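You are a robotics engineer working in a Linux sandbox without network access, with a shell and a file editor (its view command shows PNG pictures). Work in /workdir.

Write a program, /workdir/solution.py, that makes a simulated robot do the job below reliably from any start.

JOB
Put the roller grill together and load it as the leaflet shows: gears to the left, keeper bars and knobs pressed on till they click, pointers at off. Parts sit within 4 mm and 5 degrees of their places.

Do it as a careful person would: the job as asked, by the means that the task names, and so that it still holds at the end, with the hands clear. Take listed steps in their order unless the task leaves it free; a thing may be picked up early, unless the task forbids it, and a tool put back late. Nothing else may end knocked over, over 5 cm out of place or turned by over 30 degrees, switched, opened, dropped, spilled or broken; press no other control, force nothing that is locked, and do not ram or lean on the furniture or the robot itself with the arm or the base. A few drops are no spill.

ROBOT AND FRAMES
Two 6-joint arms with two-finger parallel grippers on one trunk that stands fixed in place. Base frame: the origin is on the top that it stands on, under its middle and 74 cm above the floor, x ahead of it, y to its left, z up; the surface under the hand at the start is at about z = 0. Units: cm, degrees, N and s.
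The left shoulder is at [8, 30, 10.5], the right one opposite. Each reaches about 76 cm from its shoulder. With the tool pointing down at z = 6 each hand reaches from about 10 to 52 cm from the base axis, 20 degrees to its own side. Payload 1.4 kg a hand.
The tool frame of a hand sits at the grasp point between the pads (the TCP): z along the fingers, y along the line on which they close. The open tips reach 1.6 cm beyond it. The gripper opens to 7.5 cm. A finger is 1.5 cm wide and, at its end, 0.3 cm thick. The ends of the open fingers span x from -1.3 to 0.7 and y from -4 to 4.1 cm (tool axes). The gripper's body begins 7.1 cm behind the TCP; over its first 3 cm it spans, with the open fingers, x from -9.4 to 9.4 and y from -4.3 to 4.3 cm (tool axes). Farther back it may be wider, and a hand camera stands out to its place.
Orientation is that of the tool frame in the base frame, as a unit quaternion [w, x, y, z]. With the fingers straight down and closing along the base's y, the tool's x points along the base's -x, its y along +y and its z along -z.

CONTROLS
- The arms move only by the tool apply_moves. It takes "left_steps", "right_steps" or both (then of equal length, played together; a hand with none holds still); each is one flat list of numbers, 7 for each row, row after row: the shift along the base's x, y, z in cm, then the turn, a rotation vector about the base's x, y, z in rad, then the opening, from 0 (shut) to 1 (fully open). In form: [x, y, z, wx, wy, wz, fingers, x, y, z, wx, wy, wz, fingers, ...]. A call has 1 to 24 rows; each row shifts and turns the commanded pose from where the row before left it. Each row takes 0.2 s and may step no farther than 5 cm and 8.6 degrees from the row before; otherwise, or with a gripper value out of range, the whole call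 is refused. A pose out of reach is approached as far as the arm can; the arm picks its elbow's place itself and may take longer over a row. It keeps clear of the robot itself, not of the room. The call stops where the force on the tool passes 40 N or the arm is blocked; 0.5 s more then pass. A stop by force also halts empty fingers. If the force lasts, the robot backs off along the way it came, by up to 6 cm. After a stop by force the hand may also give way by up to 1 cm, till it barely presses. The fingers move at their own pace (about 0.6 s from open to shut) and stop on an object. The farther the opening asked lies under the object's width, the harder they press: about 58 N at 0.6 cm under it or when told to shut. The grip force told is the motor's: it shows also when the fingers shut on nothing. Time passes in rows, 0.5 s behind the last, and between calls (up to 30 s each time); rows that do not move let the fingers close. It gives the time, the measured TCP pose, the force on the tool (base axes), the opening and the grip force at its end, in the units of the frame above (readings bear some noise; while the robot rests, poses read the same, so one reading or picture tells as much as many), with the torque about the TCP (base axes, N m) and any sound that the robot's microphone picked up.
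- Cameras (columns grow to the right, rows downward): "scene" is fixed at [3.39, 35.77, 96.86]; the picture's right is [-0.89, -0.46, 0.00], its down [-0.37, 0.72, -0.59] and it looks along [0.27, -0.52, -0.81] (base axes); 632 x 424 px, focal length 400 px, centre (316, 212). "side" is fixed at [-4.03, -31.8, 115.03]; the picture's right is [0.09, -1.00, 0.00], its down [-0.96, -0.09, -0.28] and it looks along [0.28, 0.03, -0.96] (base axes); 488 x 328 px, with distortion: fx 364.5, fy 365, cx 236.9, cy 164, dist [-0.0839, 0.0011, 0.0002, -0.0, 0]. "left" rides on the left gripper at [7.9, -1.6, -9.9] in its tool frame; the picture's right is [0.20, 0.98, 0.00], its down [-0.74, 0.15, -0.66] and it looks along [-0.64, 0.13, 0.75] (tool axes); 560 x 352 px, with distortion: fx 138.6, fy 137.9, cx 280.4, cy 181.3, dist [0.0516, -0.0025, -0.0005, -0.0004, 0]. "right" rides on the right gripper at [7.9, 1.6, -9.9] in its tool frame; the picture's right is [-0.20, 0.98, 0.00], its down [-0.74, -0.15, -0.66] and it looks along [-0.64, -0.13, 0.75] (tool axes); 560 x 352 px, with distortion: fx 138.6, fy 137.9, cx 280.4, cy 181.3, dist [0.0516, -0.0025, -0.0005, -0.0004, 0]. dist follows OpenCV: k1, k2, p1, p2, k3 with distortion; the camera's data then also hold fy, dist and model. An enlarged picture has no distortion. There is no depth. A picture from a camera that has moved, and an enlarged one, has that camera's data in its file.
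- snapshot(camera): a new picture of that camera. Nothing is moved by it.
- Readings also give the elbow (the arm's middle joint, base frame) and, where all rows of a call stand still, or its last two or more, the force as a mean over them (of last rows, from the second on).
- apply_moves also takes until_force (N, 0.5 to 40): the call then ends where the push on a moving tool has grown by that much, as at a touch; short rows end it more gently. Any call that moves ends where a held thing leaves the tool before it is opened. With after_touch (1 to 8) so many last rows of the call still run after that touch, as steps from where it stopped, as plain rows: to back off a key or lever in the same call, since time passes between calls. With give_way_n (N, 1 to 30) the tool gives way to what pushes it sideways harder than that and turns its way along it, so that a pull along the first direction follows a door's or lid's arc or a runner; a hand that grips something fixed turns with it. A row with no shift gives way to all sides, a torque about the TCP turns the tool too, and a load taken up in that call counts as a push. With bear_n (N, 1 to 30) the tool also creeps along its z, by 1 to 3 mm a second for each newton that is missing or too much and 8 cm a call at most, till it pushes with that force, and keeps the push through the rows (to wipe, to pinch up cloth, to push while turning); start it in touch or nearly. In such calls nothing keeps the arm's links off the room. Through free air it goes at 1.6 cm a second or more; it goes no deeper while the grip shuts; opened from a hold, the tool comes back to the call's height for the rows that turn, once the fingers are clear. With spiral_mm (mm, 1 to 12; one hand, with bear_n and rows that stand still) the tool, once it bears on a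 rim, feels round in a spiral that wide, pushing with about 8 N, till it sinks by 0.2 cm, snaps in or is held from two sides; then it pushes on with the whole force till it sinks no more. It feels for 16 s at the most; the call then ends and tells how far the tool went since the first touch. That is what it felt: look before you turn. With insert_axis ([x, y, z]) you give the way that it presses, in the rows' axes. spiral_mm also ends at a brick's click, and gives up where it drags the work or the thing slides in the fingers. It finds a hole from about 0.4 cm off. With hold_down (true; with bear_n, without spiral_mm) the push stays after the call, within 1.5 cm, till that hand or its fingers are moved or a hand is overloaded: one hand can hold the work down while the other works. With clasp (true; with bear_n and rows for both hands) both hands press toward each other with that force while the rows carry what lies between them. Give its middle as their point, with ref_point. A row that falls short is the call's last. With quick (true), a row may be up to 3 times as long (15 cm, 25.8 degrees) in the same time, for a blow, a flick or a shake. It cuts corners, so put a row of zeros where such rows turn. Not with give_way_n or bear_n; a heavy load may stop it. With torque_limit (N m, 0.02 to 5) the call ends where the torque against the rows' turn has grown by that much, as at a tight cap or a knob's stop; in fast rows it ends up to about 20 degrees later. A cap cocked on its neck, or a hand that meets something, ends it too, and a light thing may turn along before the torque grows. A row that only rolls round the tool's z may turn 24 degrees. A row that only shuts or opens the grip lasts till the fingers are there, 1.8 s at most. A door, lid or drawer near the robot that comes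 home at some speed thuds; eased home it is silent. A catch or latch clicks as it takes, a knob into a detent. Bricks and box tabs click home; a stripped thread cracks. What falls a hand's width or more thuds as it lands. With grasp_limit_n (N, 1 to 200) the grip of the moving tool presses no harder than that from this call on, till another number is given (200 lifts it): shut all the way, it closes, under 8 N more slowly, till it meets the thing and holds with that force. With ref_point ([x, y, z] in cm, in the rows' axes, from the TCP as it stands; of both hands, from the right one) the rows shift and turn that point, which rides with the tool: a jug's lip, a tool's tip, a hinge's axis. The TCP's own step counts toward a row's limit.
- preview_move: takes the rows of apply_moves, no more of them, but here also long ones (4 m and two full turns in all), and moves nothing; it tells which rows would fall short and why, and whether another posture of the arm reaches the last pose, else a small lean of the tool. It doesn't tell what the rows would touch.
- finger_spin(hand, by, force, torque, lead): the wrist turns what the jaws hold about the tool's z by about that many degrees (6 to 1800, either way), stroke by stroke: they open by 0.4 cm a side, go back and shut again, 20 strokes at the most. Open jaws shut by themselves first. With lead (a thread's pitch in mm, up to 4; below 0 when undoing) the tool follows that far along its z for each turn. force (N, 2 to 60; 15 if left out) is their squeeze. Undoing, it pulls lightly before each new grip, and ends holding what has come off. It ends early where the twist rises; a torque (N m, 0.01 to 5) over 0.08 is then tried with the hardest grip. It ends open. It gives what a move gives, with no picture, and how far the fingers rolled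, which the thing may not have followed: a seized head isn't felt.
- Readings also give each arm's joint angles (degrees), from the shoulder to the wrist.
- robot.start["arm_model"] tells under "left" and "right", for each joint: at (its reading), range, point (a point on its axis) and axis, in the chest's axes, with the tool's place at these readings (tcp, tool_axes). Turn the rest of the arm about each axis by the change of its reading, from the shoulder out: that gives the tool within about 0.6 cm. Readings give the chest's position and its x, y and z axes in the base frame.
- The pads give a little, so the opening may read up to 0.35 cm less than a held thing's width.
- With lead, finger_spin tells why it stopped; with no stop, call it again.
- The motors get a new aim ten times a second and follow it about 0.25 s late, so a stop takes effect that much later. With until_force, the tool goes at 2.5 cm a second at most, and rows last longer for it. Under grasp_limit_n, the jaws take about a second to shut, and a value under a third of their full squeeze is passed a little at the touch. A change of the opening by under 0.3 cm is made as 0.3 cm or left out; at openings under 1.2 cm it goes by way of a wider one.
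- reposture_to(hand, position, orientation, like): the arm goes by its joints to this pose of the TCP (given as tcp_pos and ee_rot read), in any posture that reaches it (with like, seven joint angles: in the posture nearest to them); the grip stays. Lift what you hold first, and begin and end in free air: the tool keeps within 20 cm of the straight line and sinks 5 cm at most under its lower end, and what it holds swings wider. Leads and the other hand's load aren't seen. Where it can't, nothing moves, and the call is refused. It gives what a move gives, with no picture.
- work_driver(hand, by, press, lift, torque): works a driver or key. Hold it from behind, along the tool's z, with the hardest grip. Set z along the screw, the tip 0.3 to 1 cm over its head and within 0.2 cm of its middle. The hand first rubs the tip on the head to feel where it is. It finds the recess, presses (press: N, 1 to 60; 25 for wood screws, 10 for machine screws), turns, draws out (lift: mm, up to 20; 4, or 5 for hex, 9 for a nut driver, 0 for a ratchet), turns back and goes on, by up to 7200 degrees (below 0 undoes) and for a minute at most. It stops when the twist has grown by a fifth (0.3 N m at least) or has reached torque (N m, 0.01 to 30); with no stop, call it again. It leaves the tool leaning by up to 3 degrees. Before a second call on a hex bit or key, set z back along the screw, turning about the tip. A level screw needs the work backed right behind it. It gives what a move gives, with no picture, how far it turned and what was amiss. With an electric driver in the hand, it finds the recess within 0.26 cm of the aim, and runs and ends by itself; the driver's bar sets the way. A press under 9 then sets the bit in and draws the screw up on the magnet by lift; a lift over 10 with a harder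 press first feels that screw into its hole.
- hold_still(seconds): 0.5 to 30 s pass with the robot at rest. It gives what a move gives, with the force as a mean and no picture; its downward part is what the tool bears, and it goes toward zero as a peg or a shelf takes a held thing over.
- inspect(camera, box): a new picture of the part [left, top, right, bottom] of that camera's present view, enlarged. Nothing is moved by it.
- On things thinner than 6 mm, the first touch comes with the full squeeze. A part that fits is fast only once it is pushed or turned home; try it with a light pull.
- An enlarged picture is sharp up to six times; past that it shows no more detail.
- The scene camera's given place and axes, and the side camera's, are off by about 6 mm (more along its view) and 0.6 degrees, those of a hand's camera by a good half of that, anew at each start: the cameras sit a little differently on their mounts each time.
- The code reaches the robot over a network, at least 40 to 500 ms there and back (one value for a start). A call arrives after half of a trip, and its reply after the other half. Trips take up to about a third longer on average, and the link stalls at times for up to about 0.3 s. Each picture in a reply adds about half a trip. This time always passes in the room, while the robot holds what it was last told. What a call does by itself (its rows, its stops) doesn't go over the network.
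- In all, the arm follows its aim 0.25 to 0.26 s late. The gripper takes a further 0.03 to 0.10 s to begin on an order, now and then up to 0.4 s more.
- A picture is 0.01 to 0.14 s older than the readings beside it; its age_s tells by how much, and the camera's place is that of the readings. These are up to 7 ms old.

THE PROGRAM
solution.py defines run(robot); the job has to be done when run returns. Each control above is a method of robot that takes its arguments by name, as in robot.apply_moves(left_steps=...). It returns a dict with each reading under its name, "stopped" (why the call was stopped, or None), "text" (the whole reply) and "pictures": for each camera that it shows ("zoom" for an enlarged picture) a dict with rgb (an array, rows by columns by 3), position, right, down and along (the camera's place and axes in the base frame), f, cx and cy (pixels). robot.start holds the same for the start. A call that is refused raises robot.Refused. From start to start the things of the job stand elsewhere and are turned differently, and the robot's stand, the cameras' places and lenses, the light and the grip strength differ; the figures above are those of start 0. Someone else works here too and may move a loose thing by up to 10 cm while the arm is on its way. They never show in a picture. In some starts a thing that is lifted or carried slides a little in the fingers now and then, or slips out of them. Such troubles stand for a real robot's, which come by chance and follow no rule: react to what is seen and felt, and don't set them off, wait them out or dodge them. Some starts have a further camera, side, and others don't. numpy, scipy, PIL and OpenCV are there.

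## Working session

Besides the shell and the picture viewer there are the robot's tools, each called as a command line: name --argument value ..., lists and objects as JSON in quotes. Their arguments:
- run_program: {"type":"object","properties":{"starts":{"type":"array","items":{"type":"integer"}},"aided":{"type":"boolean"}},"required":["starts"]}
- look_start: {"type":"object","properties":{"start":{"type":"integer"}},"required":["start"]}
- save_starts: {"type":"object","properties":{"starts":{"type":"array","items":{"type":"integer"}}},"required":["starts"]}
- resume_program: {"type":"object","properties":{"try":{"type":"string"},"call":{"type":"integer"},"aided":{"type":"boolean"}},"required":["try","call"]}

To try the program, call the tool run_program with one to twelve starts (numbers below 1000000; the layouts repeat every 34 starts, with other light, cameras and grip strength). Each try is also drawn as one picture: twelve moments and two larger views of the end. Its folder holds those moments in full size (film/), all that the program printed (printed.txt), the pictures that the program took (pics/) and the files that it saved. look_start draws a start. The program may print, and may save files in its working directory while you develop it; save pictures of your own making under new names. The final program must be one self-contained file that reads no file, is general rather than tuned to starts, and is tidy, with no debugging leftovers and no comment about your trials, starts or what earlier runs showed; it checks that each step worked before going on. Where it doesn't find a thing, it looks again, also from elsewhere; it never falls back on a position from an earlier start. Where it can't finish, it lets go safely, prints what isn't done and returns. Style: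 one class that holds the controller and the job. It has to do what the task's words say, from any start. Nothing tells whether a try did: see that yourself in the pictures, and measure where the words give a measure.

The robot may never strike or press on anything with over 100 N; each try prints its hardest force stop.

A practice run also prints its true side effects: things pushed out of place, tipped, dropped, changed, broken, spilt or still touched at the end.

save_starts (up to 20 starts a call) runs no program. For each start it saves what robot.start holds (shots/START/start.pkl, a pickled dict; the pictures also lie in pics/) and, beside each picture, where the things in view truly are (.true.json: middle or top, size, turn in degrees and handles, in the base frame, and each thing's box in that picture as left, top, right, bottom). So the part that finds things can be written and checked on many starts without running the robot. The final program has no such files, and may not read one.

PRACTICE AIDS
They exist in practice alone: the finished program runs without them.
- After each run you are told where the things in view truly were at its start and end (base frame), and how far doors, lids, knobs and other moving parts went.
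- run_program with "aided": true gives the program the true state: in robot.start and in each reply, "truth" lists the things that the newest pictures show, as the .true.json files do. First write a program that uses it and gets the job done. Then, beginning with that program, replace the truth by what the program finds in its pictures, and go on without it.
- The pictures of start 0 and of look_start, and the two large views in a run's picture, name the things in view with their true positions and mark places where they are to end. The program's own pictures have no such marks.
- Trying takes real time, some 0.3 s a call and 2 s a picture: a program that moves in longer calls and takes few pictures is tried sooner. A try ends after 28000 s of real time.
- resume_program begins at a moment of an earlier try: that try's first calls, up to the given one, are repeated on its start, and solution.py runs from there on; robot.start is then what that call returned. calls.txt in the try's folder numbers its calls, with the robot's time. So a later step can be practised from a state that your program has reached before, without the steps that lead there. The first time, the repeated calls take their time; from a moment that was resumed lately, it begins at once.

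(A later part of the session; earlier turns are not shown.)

```bash
cd /workdir && cat src/g_plan.py src/h_job.py
```

```text
    # ------------------------------------------------------------ choosing arm and grasp

    def reach_costs(self, arm, tools, rise, upright):
        """What it costs to bring the hand down to these poses from so high above, and the joint angles on the way."""
        angles, spare = angles_for(arm, np.stack([backed_off(tools, share * rise, upright) for share in (0, 0.5, 1)], axis=-3))
        spare = spare.min(-1) / DEGREE
        costs = 3 * np.exp(-np.maximum(spare, 0) / 5) + 10 * np.maximum(2 - spare, 0)
        costs += (np.arccos(np.clip(-tools[..., 2, 2], -1, 1)) / 0.8) ** 2 + (tools[..., 2, 1] / 0.35) ** 2
        return np.where(spare > 0, costs, np.inf), angles

    def stations(self, arm, thing, place, grasps, rise, gap):
        """For each grasp, the cost and the tool pose of the best way to get at the thing in this place."""
        kind, floor = thing.kind, min(place[2, 3] - thing.kind.height, 0.65)
        tools = place @ alike(kind)[:, None] @ grasps
        tips = carry(tools, box((-0.8, 0.7), np.array([-0.5, 0.5]) * (kind.width + gap + 0.5), [1.45]))
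        lack = np.clip(floor - tips[..., 2].min(-1), 0, 0.35)
        tools = backed_off(tools, lack[..., None])
        costs, angles = self.reach_costs(arm, tools, rise, upright=place is not thing.pose)
        costs += 6 * lack + sum(3 * np.exp(-length((tools - past)[..., :3, :] * (2, 2, 2, 0.25)).sum(-1) ** 2) for past in self.tried)
        possible = np.isfinite(costs)
        gaps = self.clearance(arm, angles[possible], kind.width + gap, ignored=thing, floor=floor, planned=True)[1]
        fingers, body = gaps[..., :FINGER_BEADS].min((1, 2)), gaps[..., FINGER_BEADS:].min((1, 2))
        costs[possible] += 3 * np.maximum(1 - fingers / 0.35, 0) ** 2 + 120 * np.maximum(-0.08 - fingers, 0)
        costs[possible] += 4 * np.maximum(1 - body / 1.8, 0) ** 2 + 60 * np.maximum(-body, 0)
        best = costs.argmin(0), np.arange(len(grasps))
        return costs[best], tools[best]

    def seat_stations(self, arm, thing, seat, grasps):
        kind = thing.kind
        return self.stations(arm, thing, self.grill.pose @ pose(kind.drop * Z) @ seat, grasps, kind.stops[0][2] + 0.7, kind.play)

    def in_grill(self, thing):
        return distance(carry(inverse(self.grill.pose), thing.pose[:3, 3]), [around(GRILL.blocks)]) < 1

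    def plan(self, things, seat):
        """The cheapest way to get one of these things to the seat, if need be by laying it down on the way."""
        require(things, "it can't be found")
        kind, plans = things[0].kind, []
        ends = np.array([self.seat_stations(arm, things[0], seat, kind.grasps)[0] + kind.barred for arm in self.arms])
        for thing in things:
            rise = max(LIFT, self.in_grill(thing) * (WALL_TOP + 2 - thing.pose[2, 3]))
            starts, tools = map(np.array, zip(*[self.stations(arm, thing, thing.pose, kind.grasps, rise, kind.gap) for arm in self.arms]))
            plans.append(Record(thing=thing, rise=rise, starts=starts + kind.costs, tools=tools, totals=starts + kind.costs + ends, spot=None))
        best = min(plans, key=lambda plan: plan.totals.min())
        easiest = min(plans, key=lambda plan: plan.starts.min())
        if best.totals.min() > min(easiest.starts.min() + (ends + kind.costs).min() + RELAY_COST, HOPELESS):
            best = min([best, *self.relays(easiest, ends + kind.costs)], key=lambda plan: plan.totals.min())
        require(best.totals.min() < HOPELESS, f"no hand can get the {kind.name} to its place")
        number, index = np.unravel_index(best.totals.argmin(), best.totals.shape)
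        best.arm, best.grasp = self.arms[number], inverse(best.thing.pose) @ best.tools[number, index]
        return best

    def relays(self, plan, ends):
        """Plans that lay the thing on a free spot of the table, from where another grasp can take it on."""
        thing, kind = plan.thing, plan.thing.kind
        for spot, cost in self.free_spots(thing, [(plan.starts, kind.grasps), (ends, kind.grasps)]):
            there = np.array([self.stations(arm, thing, spot, kind.grasps, LIFT, kind.gap)[0] for arm in self.arms])
            totals = plan.starts + there + (there + ends).min() + cost + RELAY_COST - 2
            yield Record(**{**vars(plan), "totals": totals, "spot": spot})

    def free_spots(self, thing, needs):
        """Some free places for a thing on the table, each with a cost for its tightness.

        They suit all the needs, each of which gives the costs of some grasps for both arms, and these grasps.
        """
        kind, shifts = thing.kind, range(-6, 7, 2)
        middles = np.vstack([box(range(8, 52, 3), range(-54, 55, 4), [0]) + self.table[1] * Y, box(shifts, shifts, [0]) + thing.pose[:3, 3] * (1, 1, 0)])
        spots = (pose(middles + kind.height * Z)[:, None] @ spins(Z, heading(thing.pose) + np.radians(range(0, 360, 20)))).reshape(-1, 4, 4)
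        points = carry(spots, kind.balls[:, :3])
        gaps = np.minimum(distance(points, ROOM + FEET), -3 - distance(points, [self.table]))
        for other in self.things + [ghost for ghost in self.ghosts if self.missing(ghost.kind)]:
            if other is not thing:
                gaps = np.minimum(gaps, distance(carry(inverse(other.pose), points), [around(other.kind.blocks)]))
        gaps = (gaps - kind.balls[:, 3]).min(1)
        spots, tightness = spots[gaps > 1], 6 / gaps[gaps > 1]
        totals = tightness
        for costs, grasps in needs:
            options = [self.reach_costs(arm, spots @ grasps[index], LIFT, True)[0] + own[index]
                       for arm, own in zip(self.arms, costs) for index in np.argsort(own)[:16]]
            totals = totals + np.min(options, axis=0)
        order = np.argsort(totals)[:np.sum(totals < HOPELESS)]
        chosen = order[[rank for rank in np.unique(np.geomspace(1, 600, 26).astype(int)) - 1 if rank < len(order)]]
        return list(zip(spots[chosen], tightness[chosen]))

    # ------------------------------------------------------------ taking and placing

    def approach(self, kind, seat):
        """Chooses a thing for the seat and a way to bring it there, and looks at it from close above."""
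        things = [thing for thing in self.loose(kind) if self.in_grill(thing)] or self.loose(kind)
        tolerance = 0.5
        for _ in range(9):
            plan = self.plan(things, seat)
            arm, before = plan.arm, plan.thing.pose
            arm.opening, tool, self.focus = kind.width + 2.5, before @ plan.grasp, before[:3, 3] * (1, 1, 0)
            descent = angles_for(arm, backed_off(tool, np.linspace(plan.rise, 0, 7)[:, None]))[0]
            if not (self.attempt(self.hover, arm, backed_off(tool, plan.rise)) and self.allowed(arm, descent)):
                self.tried += [tool] * 4
                continue
            things = [plan.thing]
            self.sight_loose(arm, plan.thing, True)
            if length(offset(kind, plan.thing.pose, before) * (1, 1, 1, 0, 5, 5)) < tolerance:
                return plan
            tolerance += 0.2
        raise Setback(f"no hand gets at the {kind.name}")

    def grasp(self, plan):
        arm, thing, kind = plan.arm, plan.thing, plan.thing.kind
        self.tried.append(thing.pose @ plan.grasp)
        arm.opening = kind.width + kind.gap
        self.steer(arm, np.eye(4), backed_off(thing.pose @ plan.grasp, LIFT), 0.4, 2)
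        self.sight_loose(arm, thing, False)
        for rise, tolerance, tries in ((LIFT / 2, 0.2, 4), (0.6, 0.3, 1), (0, 0.15, 5)):
            self.steer(arm, np.eye(4), backed_off(thing.pose @ plan.grasp, rise), tolerance, tries)
        self.set_fingers(arm, 0, kind.squeeze)
        require(kind is PAN or abs(arm.width - kind.width) < 0.5, f"the fingers missed the {kind.name}")
        thing.grip, thing.ideal, thing.width = inverse(arm.hand) @ thing.pose, inverse(plan.grasp), arm.width
        arm.load, thing.origin = thing, thing.pose

    def fetch(self, kind, seat):
        """Takes a thing for the seat into a hand that can bring it there, and gives that arm. A knob on its shaft stays on it."""
        for _ in range(4):
            plan = self.approach(kind, seat)
            self.grasp(plan)
            self.latched &= kind is KNOB and self.in_grill(plan.thing)
            if self.latched:
                return plan.arm
            self.lift(plan.arm, plan.rise)
            if kind is KEEPER and plan.arm.width < kind.width - 0.19:
                self.tip_over(plan.arm)
                continue
            self.sight_load(plan.arm, self.picture(plan.arm, bounds(kind, plan.thing.pose, 1.5)), (1, 3))
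            if plan.spot is None:
                return plan.arm
            self.lay_down(plan.arm, plan.spot)
        raise Setback(f"the {kind.name} can't be passed on to its place")

    def let_go(self, arm, gap, rise):
        thing, arm.load = arm.load, None
        self.set_fingers(arm, thing.kind.width + gap)
        self.lift(arm, rise)

    def lay_down(self, arm, spot):
        thing, kind = arm.load, arm.load.kind
        tool = self.stations(arm, thing, spot, inverse(thing.grip)[None], LIFT, kind.gap)[1][0]
        place = tool @ thing.grip
        self.hover(arm, pose(LIFT * Z) @ tool)
        self.attempt(self.sight_load, arm, self.picture(arm, bounds(kind, thing.pose, 1.5)))
        self.steer(arm, thing.grip, pose(1.2 * Z) @ place, 0.3, 2)
        self.attempt(self.slide, arm, pose((kind.drop / 2 - 0.1) * Z) @ place @ inverse(thing.grip), 0.4)
        require(arm.load, self.trouble)
        self.let_go(arm, kind.gap, LIFT + 1)
        thing.pose = levelled(kind, thing.pose)

    def lay_aside(self, arm):
        """Lays the held thing on a free spot of the table, or else back where it was."""
        thing, grasps = arm.load, inverse(arm.load.grip)[None]
        spots = self.free_spots(thing, [([[0 if other is arm else np.inf] for other in self.arms], grasps)]) + [(thing.origin, HOPELESS / 2)]
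        costs = [self.stations(arm, thing, spot, grasps, LIFT, thing.kind.gap)[0][0] + cost for spot, cost in spots]
        require(min(costs, default=np.inf) < HOPELESS, f"there is no room to lay the {thing.kind.name} down")
        self.lay_down(arm, spots[np.argmin(costs)][0])

    def set_down(self, arm):
        """Lowers the held thing where it is, till it rests on something, and lets go of it."""
        while arm.load.pose[2, 3] > arm.load.kind.height + 0.5:
            height = arm.hand[2, 3]
            self.slide(arm, pose(-Z) @ arm.hand, 0.5)
            if arm.hand[2, 3] > height - 0.4:
                break
        self.let_go(arm, arm.load.kind.gap, LIFT + 1)

    def tip_over(self, arm):
        """Lays a keeper bar that lay on its side down so far rolled that it falls onto its face."""
        arm.load.grip = arm.load.ideal = arm.load.ideal @ inverse(pose(0.9 * Z, 55 * DEGREE * Y))
        self.lay_aside(arm)

    def height_over(self, thing, seat):
        return thing.pose[2, 3] - (self.grill.pose @ seat)[2, 3]

    def guide(self, arm, seat, stop, tolerance, tries):
        """Brings the held thing to an offset from its seat, in short steps; it must not hang up on the way."""
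        thing, kind = arm.load, arm.load.kind
        here, stop = offset(kind, thing.pose, self.grill.pose @ seat)[:3], np.add(stop, kind.drop * Z)
        clear = kind.stops[0][2] + kind.drop
        if here[2] < clear + 1.5:
            for point in np.linspace(here, stop, int(length(stop - here) / 0.8) + 2)[1:-1]:
                self.steer(arm, thing.grip, self.grill.pose @ pose(point) @ seat, 0.13, 2)
                require(point[2] > clear or self.height_over(thing, seat) < point[2] + 0.6, f"the {kind.name} hangs up")
        self.steer(arm, thing.grip, self.grill.pose @ pose(stop) @ seat, tolerance, tries)

    def line_up(self, arm, seat, stop):
        """Steers and looks by turns till the held thing stands at an offset from its seat."""
        kind = arm.load.kind
        lever = max(length(kind.shape.corners).max(), 2.5)
        for count, tolerance in enumerate((0.11, 0.12, 0.14, 0.17, 0.2, 0.25, 0.3, 0.35)):
            self.guide(arm, seat, stop, 0.09, 4)
            before = self.grill.pose
            error = self.sight_seat(arm, seat) - np.r_[np.add(stop, kind.drop * Z), 0, 0, 0]
            if count:
                self.move_grill(before @ untwist(0.6 * twist(inverse(before) @ self.grill.pose)))
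            if length(error * (1, 1, 0.3, 0, 0, 0.7 * lever)) < tolerance:
                return
        raise Setback(f"the {kind.name} can't be lined up")

    def press(self, arm, seat):
        """Pushes the held thing down, harder and harder, till it clicks, and opens the fingers; again if the catch lets go."""
        thing, kind = arm.load, arm.load.kind
        for _ in range(4):
            for force in (8, 13, 18, 23, 27):
                perched = force > 13 and self.height_over(thing, seat) > 0.15
                if self.latched or perched or not self.bear(arm, thing.pose[:3, 3], force):
                    break
            self.bear(arm, thing.pose[:3, 3], 0)
            require(self.latched, f"the {kind.name} didn't click")
            if kind is KNOB:
                self.attempt(self.trim, arm, seat)
            self.set_fingers(arm, kind.width + kind.play)
            if self.latched:
                return
            self.set_fingers(arm, 0)
        raise Setback(f"the {kind.name} doesn't stay clicked")

    def trim(self, arm, seat):
        """Turns a knob that is on its shaft till it points the right way."""
        for _ in range(4):
            error = self.sight_seat(arm, seat)[5]
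            if abs(error) < 1.5 * DEGREE:
                break
            self.steer(arm, arm.load.grip, arm.load.pose @ spins(Z, -error), 0.12, 2)

    def present(self, arm, seat):
        """Carries the held thing to the grill and lines it up with its seat."""
        thing, kind = arm.load, arm.load.kind
        costs, tools = self.seat_stations(arm, thing, seat, inverse(thing.grip)[None])
        require(costs[0] < HOPELESS, f"the hand can't get the {kind.name} to its place")
        renaming = inverse(tools[0] @ thing.grip) @ self.grill.pose @ pose(kind.drop * Z) @ seat
        thing.grip, thing.ideal = thing.grip @ renaming, thing.ideal @ renaming
        self.hover(arm, pose((kind.stops[0][2] + 0.7) * Z) @ tools[0])
        self.sight_seat(arm, seat, True)
        self.guide(arm, seat, np.add(kind.stops[0], 0.9 * Z), 0.25, 4)
        self.sight_seat(arm, seat)
        for stop in kind.stops:
            self.line_up(arm, seat, stop)
        self.latched = False

    def centre(self, arm, seat):
        """Checks that the held thing is down in its seat, and makes up for a drift to the side."""
        kind = arm.load.kind
        for count in range(3):
            error = self.sight_seat(arm, seat)[:3] - kind.drop * Z
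            if length(error[:2]) < 0.7 * kind.slack or count == 2:
                break
            self.guide(arm, seat, (0, 0, max(error[2], 0)), 0.12, 2)
        require(length(error[:2]) < kind.slack + 0.15 and error[2] < 1, f"the {kind.name} doesn't go into its place")

    def mount(self, arm, seat):
        """Puts the held thing into its seat."""
        kind, lags = arm.load.kind, arm.lags
        if not self.latched:
            self.present(arm, seat)
            lags = arm.lags
            self.attempt(self.guide, arm, seat, (0, 0, 0), 0.15, 2)
            require(arm.load, self.trouble)
        (self.press if kind.clicks else self.centre)(arm, seat)
        arm.lags = lags

    def confirm(self, arm, thing, seat):
        """Looks, if need be from several sides, whether a thing sits in its seat; till then it counts as loose."""
        kind, errors = thing.kind, []
        thing.seat, thing.pose = None, self.grill.pose @ seat
        for count in range(4):
            if count == 2:
                self.attempt(self.find_grill)
            if count or kind is KNOB:
                self.attempt(self.look_from_above, arm, bounds(kind, self.grill.pose @ seat, 2), 22)
            if self.attempt(self.sight_placed, arm, thing, seat):
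                errors.append(offset(kind, thing.pose, self.grill.pose @ seat))
                error = np.median(errors, axis=0)
                if length(error[:3] * (1, 1, 0.5 if kind.clicks else 1)) < kind.slack and np.abs(error[3:]).max() < 2.8 * DEGREE:
                    thing.seat = seat
                    return self.move_grill(self.grill.pose)
        thing.pose = levelled(kind, thing.pose)
        raise Setback(f"the {kind.name} doesn't sit in its place")

    def withdraw(self, arm):
        """After a setback: gets a hand that is low down clear of what it was working on."""
        arm.lags = LAGS
        if not arm.load and arm.opening == 0:
            self.set_fingers(arm, arm.width + 1)
        over_grill = distance(carry(inverse(self.grill.pose), arm.hand[:3, 3]), [around(GRILL.blocks)]) < 4
        rise = (WALL_TOP + 7 if over_grill else 8) - arm.hand[2, 3]
        if rise > 1:
            self.lift(arm, rise)
        if arm.load:
            arm.load.grip, self.latched = arm.load.ideal, False

    # ------------------------------------------------------------ the job

    def bring(self, kind, seat):
        """One try at getting a thing of this kind into the seat."""
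        arm = self.fetch(kind, seat)
        thing, self.grill_known = arm.load, False
        for _ in range(3):
            require(arm.load, self.trouble)
            if self.attempt(self.mount, arm, seat):
                self.attempt(self.let_go, arm, kind.play, max(5, WALL_TOP + 3 - arm.hand[2, 3]))
                return self.confirm(arm, thing, seat)
            self.withdraw(arm)
            self.find_grill()
        raise self.trouble

    def recover(self, kind, failures):
        """Frees the hands and looks again at the grill and at the loose things, the more widely the more has failed."""
        for arm in self.arms:
            self.attempt(self.withdraw, arm)
            if arm.load:
                self.lay_aside(arm)
        self.find_grill()
        for thing in self.loose(kind) * (failures >= 2):
            thing.score = kind.sure
        self.search([self.focus, *self.quarters(8)][:1 if failures < 2 else 5], [kind], 6)
        if self.missing(kind):
            self.seek_astray(kind)

    def install(self, kind, seat):
        self.tried, self.latched = [], False
        for failures in range(9):
            if self.attempt(self.bring, kind, seat):
                return
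            trouble = self.trouble
            self.attempt(self.recover, kind, failures)
            require(not any(arm.load for arm in self.arms), self.trouble)
        raise trouble

    def assemble(self):
        for arm in self.arms:
            self.settle(arm)
        for arm in self.arms:
            self.park(arm)
        require(any(self.attempt(self.calibrate) for _ in range(3)), self.trouble)
        self.find_leaflet()
        self.search(self.quarters(0), PARTS, 10)
        self.unseen = []
        for kind in PARTS:
            for seat in kind.seats:
                self.install(kind, seat)

    def work(self):
        try:
            self.assemble()
        except (Setback, self.robot.Refused) as trouble:
            left = [f"{len(kind.seats) - len(self.seated(kind))} x {kind.name}" for kind in PARTS if len(self.seated(kind)) < len(kind.seats)]
            print(f"Stopped: {trouble}. Not in place: {', '.join(left)}.")
        for arm in self.arms:
            if arm.load and not self.attempt(self.lay_aside, arm) and arm.load:
                self.attempt(self.set_down, arm)
            self.attempt(self.park, arm)
```

```bash
cd /workdir && cat dev.py | head -150; cat x12.py; cat x0.py; cat lg.sh ll.sh
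```

```text
# ================= development only
import pickle, time, traceback
np.set_printoptions(precision=2,suppress=True,linewidth=190)
LOG=open('log.txt','w'); T0=time.process_time(); SHOTS=[]; DRIVES=[]; COUNT=[0]
NAMES={'roller grill':GRILL,'drip pan':PAN,'steel roller':ROLLER,'keeper bar':KEEPER,'dial knob':KNOB,'bratwurst':BRATWURST}
ALL=(*NAMES.values(),LEAFLET,FINGERS,REST,BOARD)
def fmt(a):
    if isinstance(a,np.ndarray): return '['+' '.join(f'{x:.2f}'.rstrip('0').rstrip('.') for x in a.ravel())+']'
    return f'{a:.2f}' if isinstance(a,float) else str(a)
def say(*a): print(f'[{COUNT[0]}]',*map(fmt,a),file=LOG,flush=True)
def brief(T): t=twist(T); return np.r_[t[:3],np.degrees(t[3:]).round(1)]
def deg(t): return np.r_[t[:3],np.degrees(t[3:]).round(1)]
def xyz(T): return np.r_[T[:3,3].round(1),round(np.degrees(heading(T)))]
def name_of(shape): return next((q.name for q in ALL for s in [q.shape,*q.fallen] if s.corners is shape.corners),None)
def true_pose(t):
    c=np.array(t['centre'],float)
    if t['name']=='roller grill': c[2]=0
    return pose(c,Z*np.radians(t['yaw']))
class Tap:
    def __init__(s,r): s.r=r; s.start=r.start; s.Refused=r.Refused; s.truth=r.start.get('truth')
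    def __getattr__(s,n):
        f=getattr(s.r,n)
        def g(**k):
            COUNT[0]+=1; r=f(**k)
            if r.get('truth'): s.truth=r['truth']
            if r.get('stopped'): say('STOP',r['stopped'][:130])
            for l in r['text'].split('\n'):
                if any(w in l for w in('out of reach','heard','fall short')): say('TEXT',l.replace('approached as far as the arm can','')[:150])
            return r
        return g
class Dev(GrillBuilder):
    gauge=np.eye(4); quiet=False
    def attempt(self,step,*a):
        ok=super().attempt(step,*a)
        if not ok: say('SETBACK in',step.__name__,':',self.trouble,'@',' '.join(f.name for f in traceback.extract_tb(self.trouble.__traceback__)[2:] if f.name not in('require','attempt'))[:90])
        return ok
    def calibrate(self):
        super().calibrate()
        for o in self.state[:30].reshape(2,15): say('cal',np.degrees(o[:6]),o[6:9],o[12:])
        say('GRILL',xyz(self.grill.pose))
        if self.robot.truth:
            g=[t for t in self.robot.truth if t['name']=='roller grill']
            if g: self.gauge=self.grill.pose@inverse(true_pose(g[0])); say('gauge',brief(self.gauge))
    def picture(self,arm,points):
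        v=super().picture(arm,points); v.id=len(SHOTS); v.call=COUNT[0]
        SHOTS.append(dict(png=cv2.imencode('.png',(v.colours-25).astype(np.uint8))[1],eye=v.eye,f=v.f,centre=v.centre,hand=arm.hand,width=arm.width,arm=arm.name,angles=arm.angles,readings=arm.readings,offsets=arm.offsets,mount=arm.mount,gauge=self.gauge,truth=self.robot.truth,fits=[],tag='',call=COUNT[0],things=[(t.kind.name,t.pose,t.seat) for t in self.things]))
        return v
    def best_fit(self,view,shape,guess,doubt,screens,*a,**k):
        r=super().best_fit(view,shape,guess,doubt,screens,*a,**k); name=name_of(shape)
        if not self.quiet or r.score>0.66:
            SHOTS[view.id]['fits'].append(dict(name=name,guess=guess,doubt=doubt,pose=r.pose,score=r.score,share=r.share,screens=[(name_of(s),p,g) for s,p,g in screens]))
        if not self.quiet: say(f' v{view.id} {name[:6]} {r.score:.2f}/{r.share:.2f}',brief(inverse(guess)@r.pose))
        return r
    def seek_astray(self,kind):
        self.quiet=True
        try: super().seek_astray(kind); [s.update(tag='astray',spot=self.focus,kind=kind.name) for s in SHOTS[-3:]]; say(f'astray v{len(SHOTS)-1}',self.focus.round(),*[f'{fmt(brief(t.pose))}{t.score:.2f}' for t in self.loose(kind)])
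        finally: self.quiet=False
    def survey(self,spot,reach,kinds):
        self.quiet=True
        try: super().survey(spot,reach,kinds); SHOTS[-1].update(tag='survey',spot=spot); say(f'survey v{len(SHOTS)-1}',spot.round(),'missing',[self.missing(k) for k in PARTS+STANDS])
        finally: self.quiet=False
    def search(self,*a,**k):
        super().search(*a,**k); say('FOUND',*[f'{t.kind.name[:4]}{fmt(xyz(t.pose))}{t.score:.2f}' for t in self.loose(*PARTS,*STANDS)])
    def sight_loose(self,arm,thing,first):
        self.quiet=first; before=thing.pose
        try: super().sight_loose(arm,thing,first)
        finally:
            self.quiet=False
            if first: say(f' v{len(SHOTS)-1} first',[round(float(f['score']),2) for f in SHOTS[-1]['fits']][-9:],brief(inverse(before)@thing.pose))
    def find_grill(self):
        before=self.grill.pose; super().find_grill(); say('GRILL moved',brief(inverse(before)@self.grill.pose))
    def plan(self,things,seat):
        p=super().plan(things,seat); say('PLAN',p.thing.kind.name,p.arm.name,float(p.totals.min()),xyz(p.thing.pose),*(() if p.spot is None else ('relay',xyz(p.spot)))); return p
    def steer(self,arm,grip,goal,tol,tries):
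        n=COUNT[0]; super().steer(arm,grip,goal,tol,tries); say(f'  steer {COUNT[0]-n}/{tol}',brief(inverse(goal)@arm.hand@grip),'z',arm.hand[2,3],'F',np.round(self.reply[arm.name+'_contact_force']),'lag',np.degrees(arm.aim-arm.readings).round(1),*(('q',np.degrees(arm.readings).round()) if COUNT[0]-n==tries else ()))
    def drive(self,arm,path):
        q0,a0,l0=arm.readings,arm.aim,arm.lags.copy(); super().drive(arm,path)
        DRIVES.append(np.r_[COUNT[0],arm is self.arms[1],bool(arm.load),len(path),q0,a0,path[-1]-arm.offsets,arm.readings,arm.aim,path[max(len(path)-3,0)]-arm.offsets,l0.ravel()])
    def bear(self,arm,point,force):
        ok=super().bear(arm,point,force); say('  bear',force,ok,'z',arm.hand[2,3],'F',np.round(self.reply[arm.name+'_contact_force'])); return ok
    def set_fingers(self,arm,o,force=200):
        super().set_fingers(arm,o,force); say('  fingers',float(o),'->',arm.width,self.reply[arm.name+'_grip_force'])
    def sight_seat(self,arm,seat,first=False):
        e=super().sight_seat(arm,seat,first); say(' seat',deg(e)); return e
    def sight_placed(self,arm,thing,seat):
        super().sight_placed(arm,thing,seat); say('CHECK',thing.kind.name,deg(offset(thing.kind,thing.pose,self.grill.pose@seat)))
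    def settle(self,arm):
        q=arm.readings; super().settle(arm); say('SETTLE',np.degrees(arm.readings-q),self.reply['text'][:80].replace('\n','|'))
    def allowed(self,arm,curve):
        ok=super().allowed(arm,curve)
        if not ok: say('NOTALLOWED')
        return ok
    def mount(self,arm,seat):
        say('MOUNT'); return super().mount(arm,seat)
def run(robot):
    c=Dev(Tap(robot))
    import cProfile; prof=cProfile.Profile()
    try: prof.runcall(c.work)
    except Exception: say(traceback.format_exc()); print('CRASH')
    finally:
        prof.dump_stats('prof.out'); np.save('drives.npy',DRIVES); pickle.dump(SHOTS,open('shots.pkl','wb')); say('END',c.reply['time'],'cpu',time.process_time()-T0)
class Tip(Dev):
    def install(s,kind,seat):
        if kind is not KEEPER: return
        plan=s.approach(kind,seat); s.grasp(plan); s.lift(plan.arm,plan.rise); say('TIP first'); s.tip_over(plan.arm)
        t=plan.thing; s.attempt(s.look_from_above,plan.arm,bounds(kind,t.pose,2),20); s.picture(plan.arm,bounds(kind,t.pose,2)); say('LOOK',len(SHOTS)-1)
        others=[o for o in s.loose(kind) if o is not t]; old=s.loose
        s.plan=lambda things,seat,p=s.plan: Dev.plan(s,[x for x in things if not any(x is o for o in others)] or things,seat)
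        try: super().install(kind,seat)
        except Setback as e: say('GIVEUP',e)
    def tip_over(s,arm):
        say('TIPOVER',arm.width); super().tip_over(arm); s.attempt(s.look_from_above,arm,bounds(KEEPER,s.last.pose,2),20); s.picture(arm,bounds(KEEPER,s.last.pose,2)); say('LOOK',len(SHOTS)-1,brief(s.last.pose))
    def grasp(s,plan): s.last=plan.thing; super().grasp(plan)
Dev=Tip

#!/bin/bash
# lg.sh RUN : overview of events
grep -h "SETBACK\|STOP\|TEXT\|GRILL\|CHECK\|PLAN\|END\|Error" /workdir/runs/$1/log.txt | cut -c1-${2:-150}
#!/bin/bash
# ll.sh RUN from to [grep] : log lines by call number
awk -v a=$2 -v b=$3 '{n=substr($1,2,length($1)-2)+0} n>=a&&n<=b' /workdir/runs/$1/log.txt | grep -e "${4:-.}" | cut -c1-140
```

```bash
cd /workdir && ls runs | tail -8; grep -n "SETBACK\|STOP\|GIVEUP\|astray v\|NOTALL\|pop" runs/044_start370/log.txt | cut -c1-260 | tail -20
```

```text
043_start367
043_start369
043_start370
043_start371
044_start350
044_start356
044_start367
044_start370
44:[103] SETBACK in sight_load : the keeper bar doesn't lie in the fingers as it should @ 
107:[178] SETBACK in park : the right arm met something @ travel lift drive drive
```

```bash
cd /workdir && sed -n 30,112p runs/044_start370/log.txt | cut -c1-200
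```

```text
[87] FOUND roll[16.7 13.5 1.6 86]0.82 knob[60.6 16.3 0.9 118]0.84 knob[50.9 14.3 1 83]0.84 roll[26.3 18.5 2.8 -89]0.81 drip[26.8 -42.5 0.8 -89]0.85 keep[28.5 -65.7 0.8 126]0.84 brat[49.6 -64.9 1.5 93]
[87] PLAN keeper bar right 0.40 [23 -55.2 0.8 90]
[93]  v22 first [0.83, 0.84] [0.26 -0.07 -0.04 0 0 0.3]
[94]   steer 1/0.4 [-0.11 -0.07 -0.01 0.1 0.1 -0.7] z 5.50 F [-1 -1 1] lag [0.3 1 0.9 -1.4 -1 -0.6]
[95]  v23 keeper 0.84/1.00 [-0.16 0.06 -0.13 0.2 0.5 0.2]
[96]   steer 1/0.2 [0.04 -0.01 -0.01 0.1 -0.2 0.2] z 3.61 F [0 1 2] lag [-0.6 1.3 0.6 -1.1 1.1 0.9]
[97]   steer 1/0.3 [0.12 0.12 0.08 -1.8 0.6 0.3] z 2.36 F [1 1 0] lag [-0.5 1 0.6 -1.5 1.1 -1] q [-56 11 25 52 5 -56]
[98]   steer 1/0.15 [-0.06 -0.02 -0.09 -0.2 0.2 -0.1] z 1.95 F [1 -2 1] lag [0.3 -1.8 1.2 -1.9 -1 0.9]
[99]   fingers 0.00 -> 1.52 59.30
[100] TIP first
[100] TIPOVER 1.52
[103]  v24 keeper 0.40/0.51 [0.04 0.02 -0.1 -0.5 -0.3 -0.5]
[103]  v24 keeper 0.41/0.52 [0.01 0.04 -0.13 -2.1 -0.3 2.4]
[103]  v24 keeper 0.43/0.52 [-0.23 0.02 -0.27 -2.3 -0.2 2.9]
[103] SETBACK in sight_load : the keeper bar doesn't lie in the fingers as it should @ 
[104]   steer 1/0.3 [0.11 0.07 -0.08 0.3 -0.1 0.2] z 3.47 F [-0 0 1] lag [0.3 0.7 0.7 -2.4 -1.4 -0.8]
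[106]   fingers 3.10 -> 3.07 0.10
[110] LOOK 25 [21.01 -56.91 0.67 0 0 90.5]
[114] LOOK 26
[114] PLAN keeper bar right 0.40 [21 -56.9 0.7 91]
[118]  v27 first [0.79, 0.82] [-0.97 0.14 0.09 0 0 2.3]
[118] PLAN keeper bar right 0.40 [20.9 -57.9 0.8 93]
[122]  v28 first [0.76, 0.84] [0.12 0.09 0.06 0 0 -0.7]
[123]   steer 1/0.4 [0.05 -0.2 0.06 0.2 -0.1 0.1] z 5.48 F [-0 1 1] lag [-0.4 0.9 1 -1.4 -1 1.1]
[124]  v29 keeper 0.84/0.99 [-0.14 0.15 -0.13 0.4 0.4 -0.2]
[125]   steer 1/0.2 [-0.01 -0.04 0.01 0.2 -0.1 -0] z 3.66 F [0 1 1] lag [-0.4 1 0.8 -1.3 -1 1.1]
[126]   steer 1/0.3 [0.05 0.01 0.05 -1.3 0.3 -0.1] z 2.47 F [0 0 2] lag [-0.3 1.2 0.5 -1 1 -1] q [-62 13 22 54 5 -64]
[127]   steer 1/0.15 [0.04 -0.03 -0.09 -1.8 0.5 0] z 2.01 F [0 1 4] lag [-0.3 1.3 0.5 -1.2 1.2 -1]
[128]   fingers 0.00 -> 1.49 59.20
[130]  v30 keeper 0.78/0.47 [0.02 -0.21 0.13 -0 -0.2 0.8]
[130] MOUNT
[134]  v31 keeper 0.78/0.46 [0.02 0.01 -0.02 0.1 -0.7 0.9]
[134]  v31 keeper 0.77/0.46 [0.03 0.01 -0.08 -1 -0.6 0.6]
[134]  v31 grill 0.81/0.78 [-0.13 -0.2 -0.06 -0.1 0.4 -0.1]
[134]  seat [0.48 -0.3 5.64 5.3 2.4 0.1]
[135]   steer 1/0.25 [-0.09 -0.05 -0.13 -0.1 0.2 -0.3] z 13.97 F [1 -0 1] lag [-0.5 1.2 0.6 -1 0.9 0.8]
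[136]  v32 keeper 0.80/0.46 [0.05 0.01 -0.05 0.2 -1.3 0.8]
[136]  v32 keeper 0.81/0.47 [0.08 0.02 -0.18 -0.1 -1.2 0.7]
[136]  v32 grill 0.80/0.57 [-0.09 -0.02 -0.01 -0.1 0.4 -0.1]
[136]  seat [-0.05 -0.06 2.04 0.2 -0.8 -0.3]
[140]   steer 4/0.09 [0.04 -0 0.02 0.1 0.1 -0.1] z 13.32 F [2 3 -0] lag [-0.4 -2 0.5 -1.2 1 -0.8] q [36 14 -3 74 -5 38]
[141]  v33 keeper 0.80/0.46 [0.06 0.01 -0.04 -0 -1.2 0.7]
[141]  v33 grill 0.80/0.54 [0.09 -0 0.04 -0 0 0.1]
[141]  seat [-0.04 0.01 1.3 0.1 0.1 -0.3]
[142]   steer 1/0.13 [-0.01 -0.03 0.02 -0.9 -0.5 0.1] z 12.73 F [-1 -1 0] lag [-0.4 1 0.5 1.4 0.9 -0.7]
[144]   steer 2/0.15 [0.07 0.02 -0.04 -0.2 -0.1 0.2] z 11.99 F [0 -1 2] lag [-0.3 1.3 0.8 -1.3 1.2 -0.5] q [36 14 -0 71 -5 38]
[145]   bear 8 True z 11.83 F [-1 0 9]
[146]   bear 13 True z 11.73 F [-0 0 16]
[147] TEXT heard: snap
[147]   bear 18 True z 11.45 F [-1 1 23]
[148]   bear 0 True z 11.73 F [2 2 3]
[149]   fingers 2.60 -> 2.60 0.00
[150]   fingers 2.60 -> 2.60 0.00
[152]  v34 grill 0.81/0.72 [0.02 -0.01 -0.07 -0.2 0.3 0.2]
[152]  v34 keeper 0.84/0.58 [0.03 -0.07 0.03 0 0 0.1]
[152] CHECK keeper bar [0.03 -0.07 0.03 0 0 0.1]
[152] PLAN keeper bar right 0.35 [28.5 -65.7 0.8 126]
[157]  v35 first [0.84] [0.16 0.11 0.25 0 0 -0.4]
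[158]   steer 1/0.4 [0.09 0.04 -0.32 -0.4 0 -0] z 6.09 F [3 -3 0] lag [-0.5 -1.9 0.7 -1 -1.3 1.1]
[159]  v36 keeper 0.83/1.00 [-0.03 -0.08 0.03 0.6 -0.2 0.2]
[161]   steer 2/0.2 [0.11 -0.03 0.02 1.7 0.2 -0.5] z 4.03 F [3 -3 -0] lag [-0.4 -2.2 0.3 -1 0.8 -0.5]
[162]   steer 1/0.3 [-0.06 0.02 -0.03 2.7 -0.2 -0.1] z 2.96 F [-0 0 2] lag [-0.3 1.6 0.3 -0.9 -1.4 1.4] q [-57 38 -15 71 -11 88]
[163]   steer 1/0.15 [-0.02 -0.05 -0.11 0.3 -0 0.2] z 2.43 F [3 -2 -1] lag [-0.5 -2.2 1.1 -1.5 0.9 -0.8]
[164]   fingers 0.00 -> 1.49 58.60
[165] TIP first
[165] TIPOVER 1.49
[169]  v37 keeper 0.47/0.53 [0.1 -0.1 -0.08 -0.1 0.2 0]
[169]  v37 keeper 0.60/0.57 [-0.88 -0.04 -0.13 2.6 0.4 -3.6]
[169]  v37 keeper 0.65/0.60 [-1.47 0.03 -0.62 0.5 0.3 -0.9]
[170]   steer 1/0.3 [0.04 0.01 -0.04 0.2 -0.2 -0] z 3.73 F [-1 0 1] lag [-0.3 0.2 0.8 -1.4 1.4 -0.5]
[172]   fingers 3.10 -> 3.10 0.10
[173] TEXT right hand out of reach, : row 6 (row 6: the arm would meet the robot's body; short by 1.1 cm and 3.0 degrees)
[174] SETTLE [0 0 0 0 0 -0.1] time: 326.2|left_tcp_pos: [19.41, 58.26, 23.94]|left_ee_rot: [0.242, -0.518, 0.8
[175] SETTLE [0.1 0 0 -0.2 0 0.1] time: 327.0|left_tcp_pos: [19.41, 58.25, 23.94]|left_ee_rot: [0.242, -0.518, 0.8
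[176] TEXT right hand out of reach, : row 3 (row 3: the arm would meet the robot's body; short by 0.5 cm and 0.0 degrees)
[177] SETTLE [0 0 0 0 0 0] time: 331.9|left_tcp_pos: [19.41, 58.25, 23.94]|left_ee_rot: [0.242, -0.518, 0.8
[178] SETTLE [0.1 -0.1 0 -0.1 0 0.1] time: 332.7|left_tcp_pos: [19.41, 58.25, 23.94]|left_ee_rot: [0.242, -0.518, 0.8
[178] SETBACK in park : the right arm met something @ travel lift drive drive
[178] END 332.70 cpu 53.43
```

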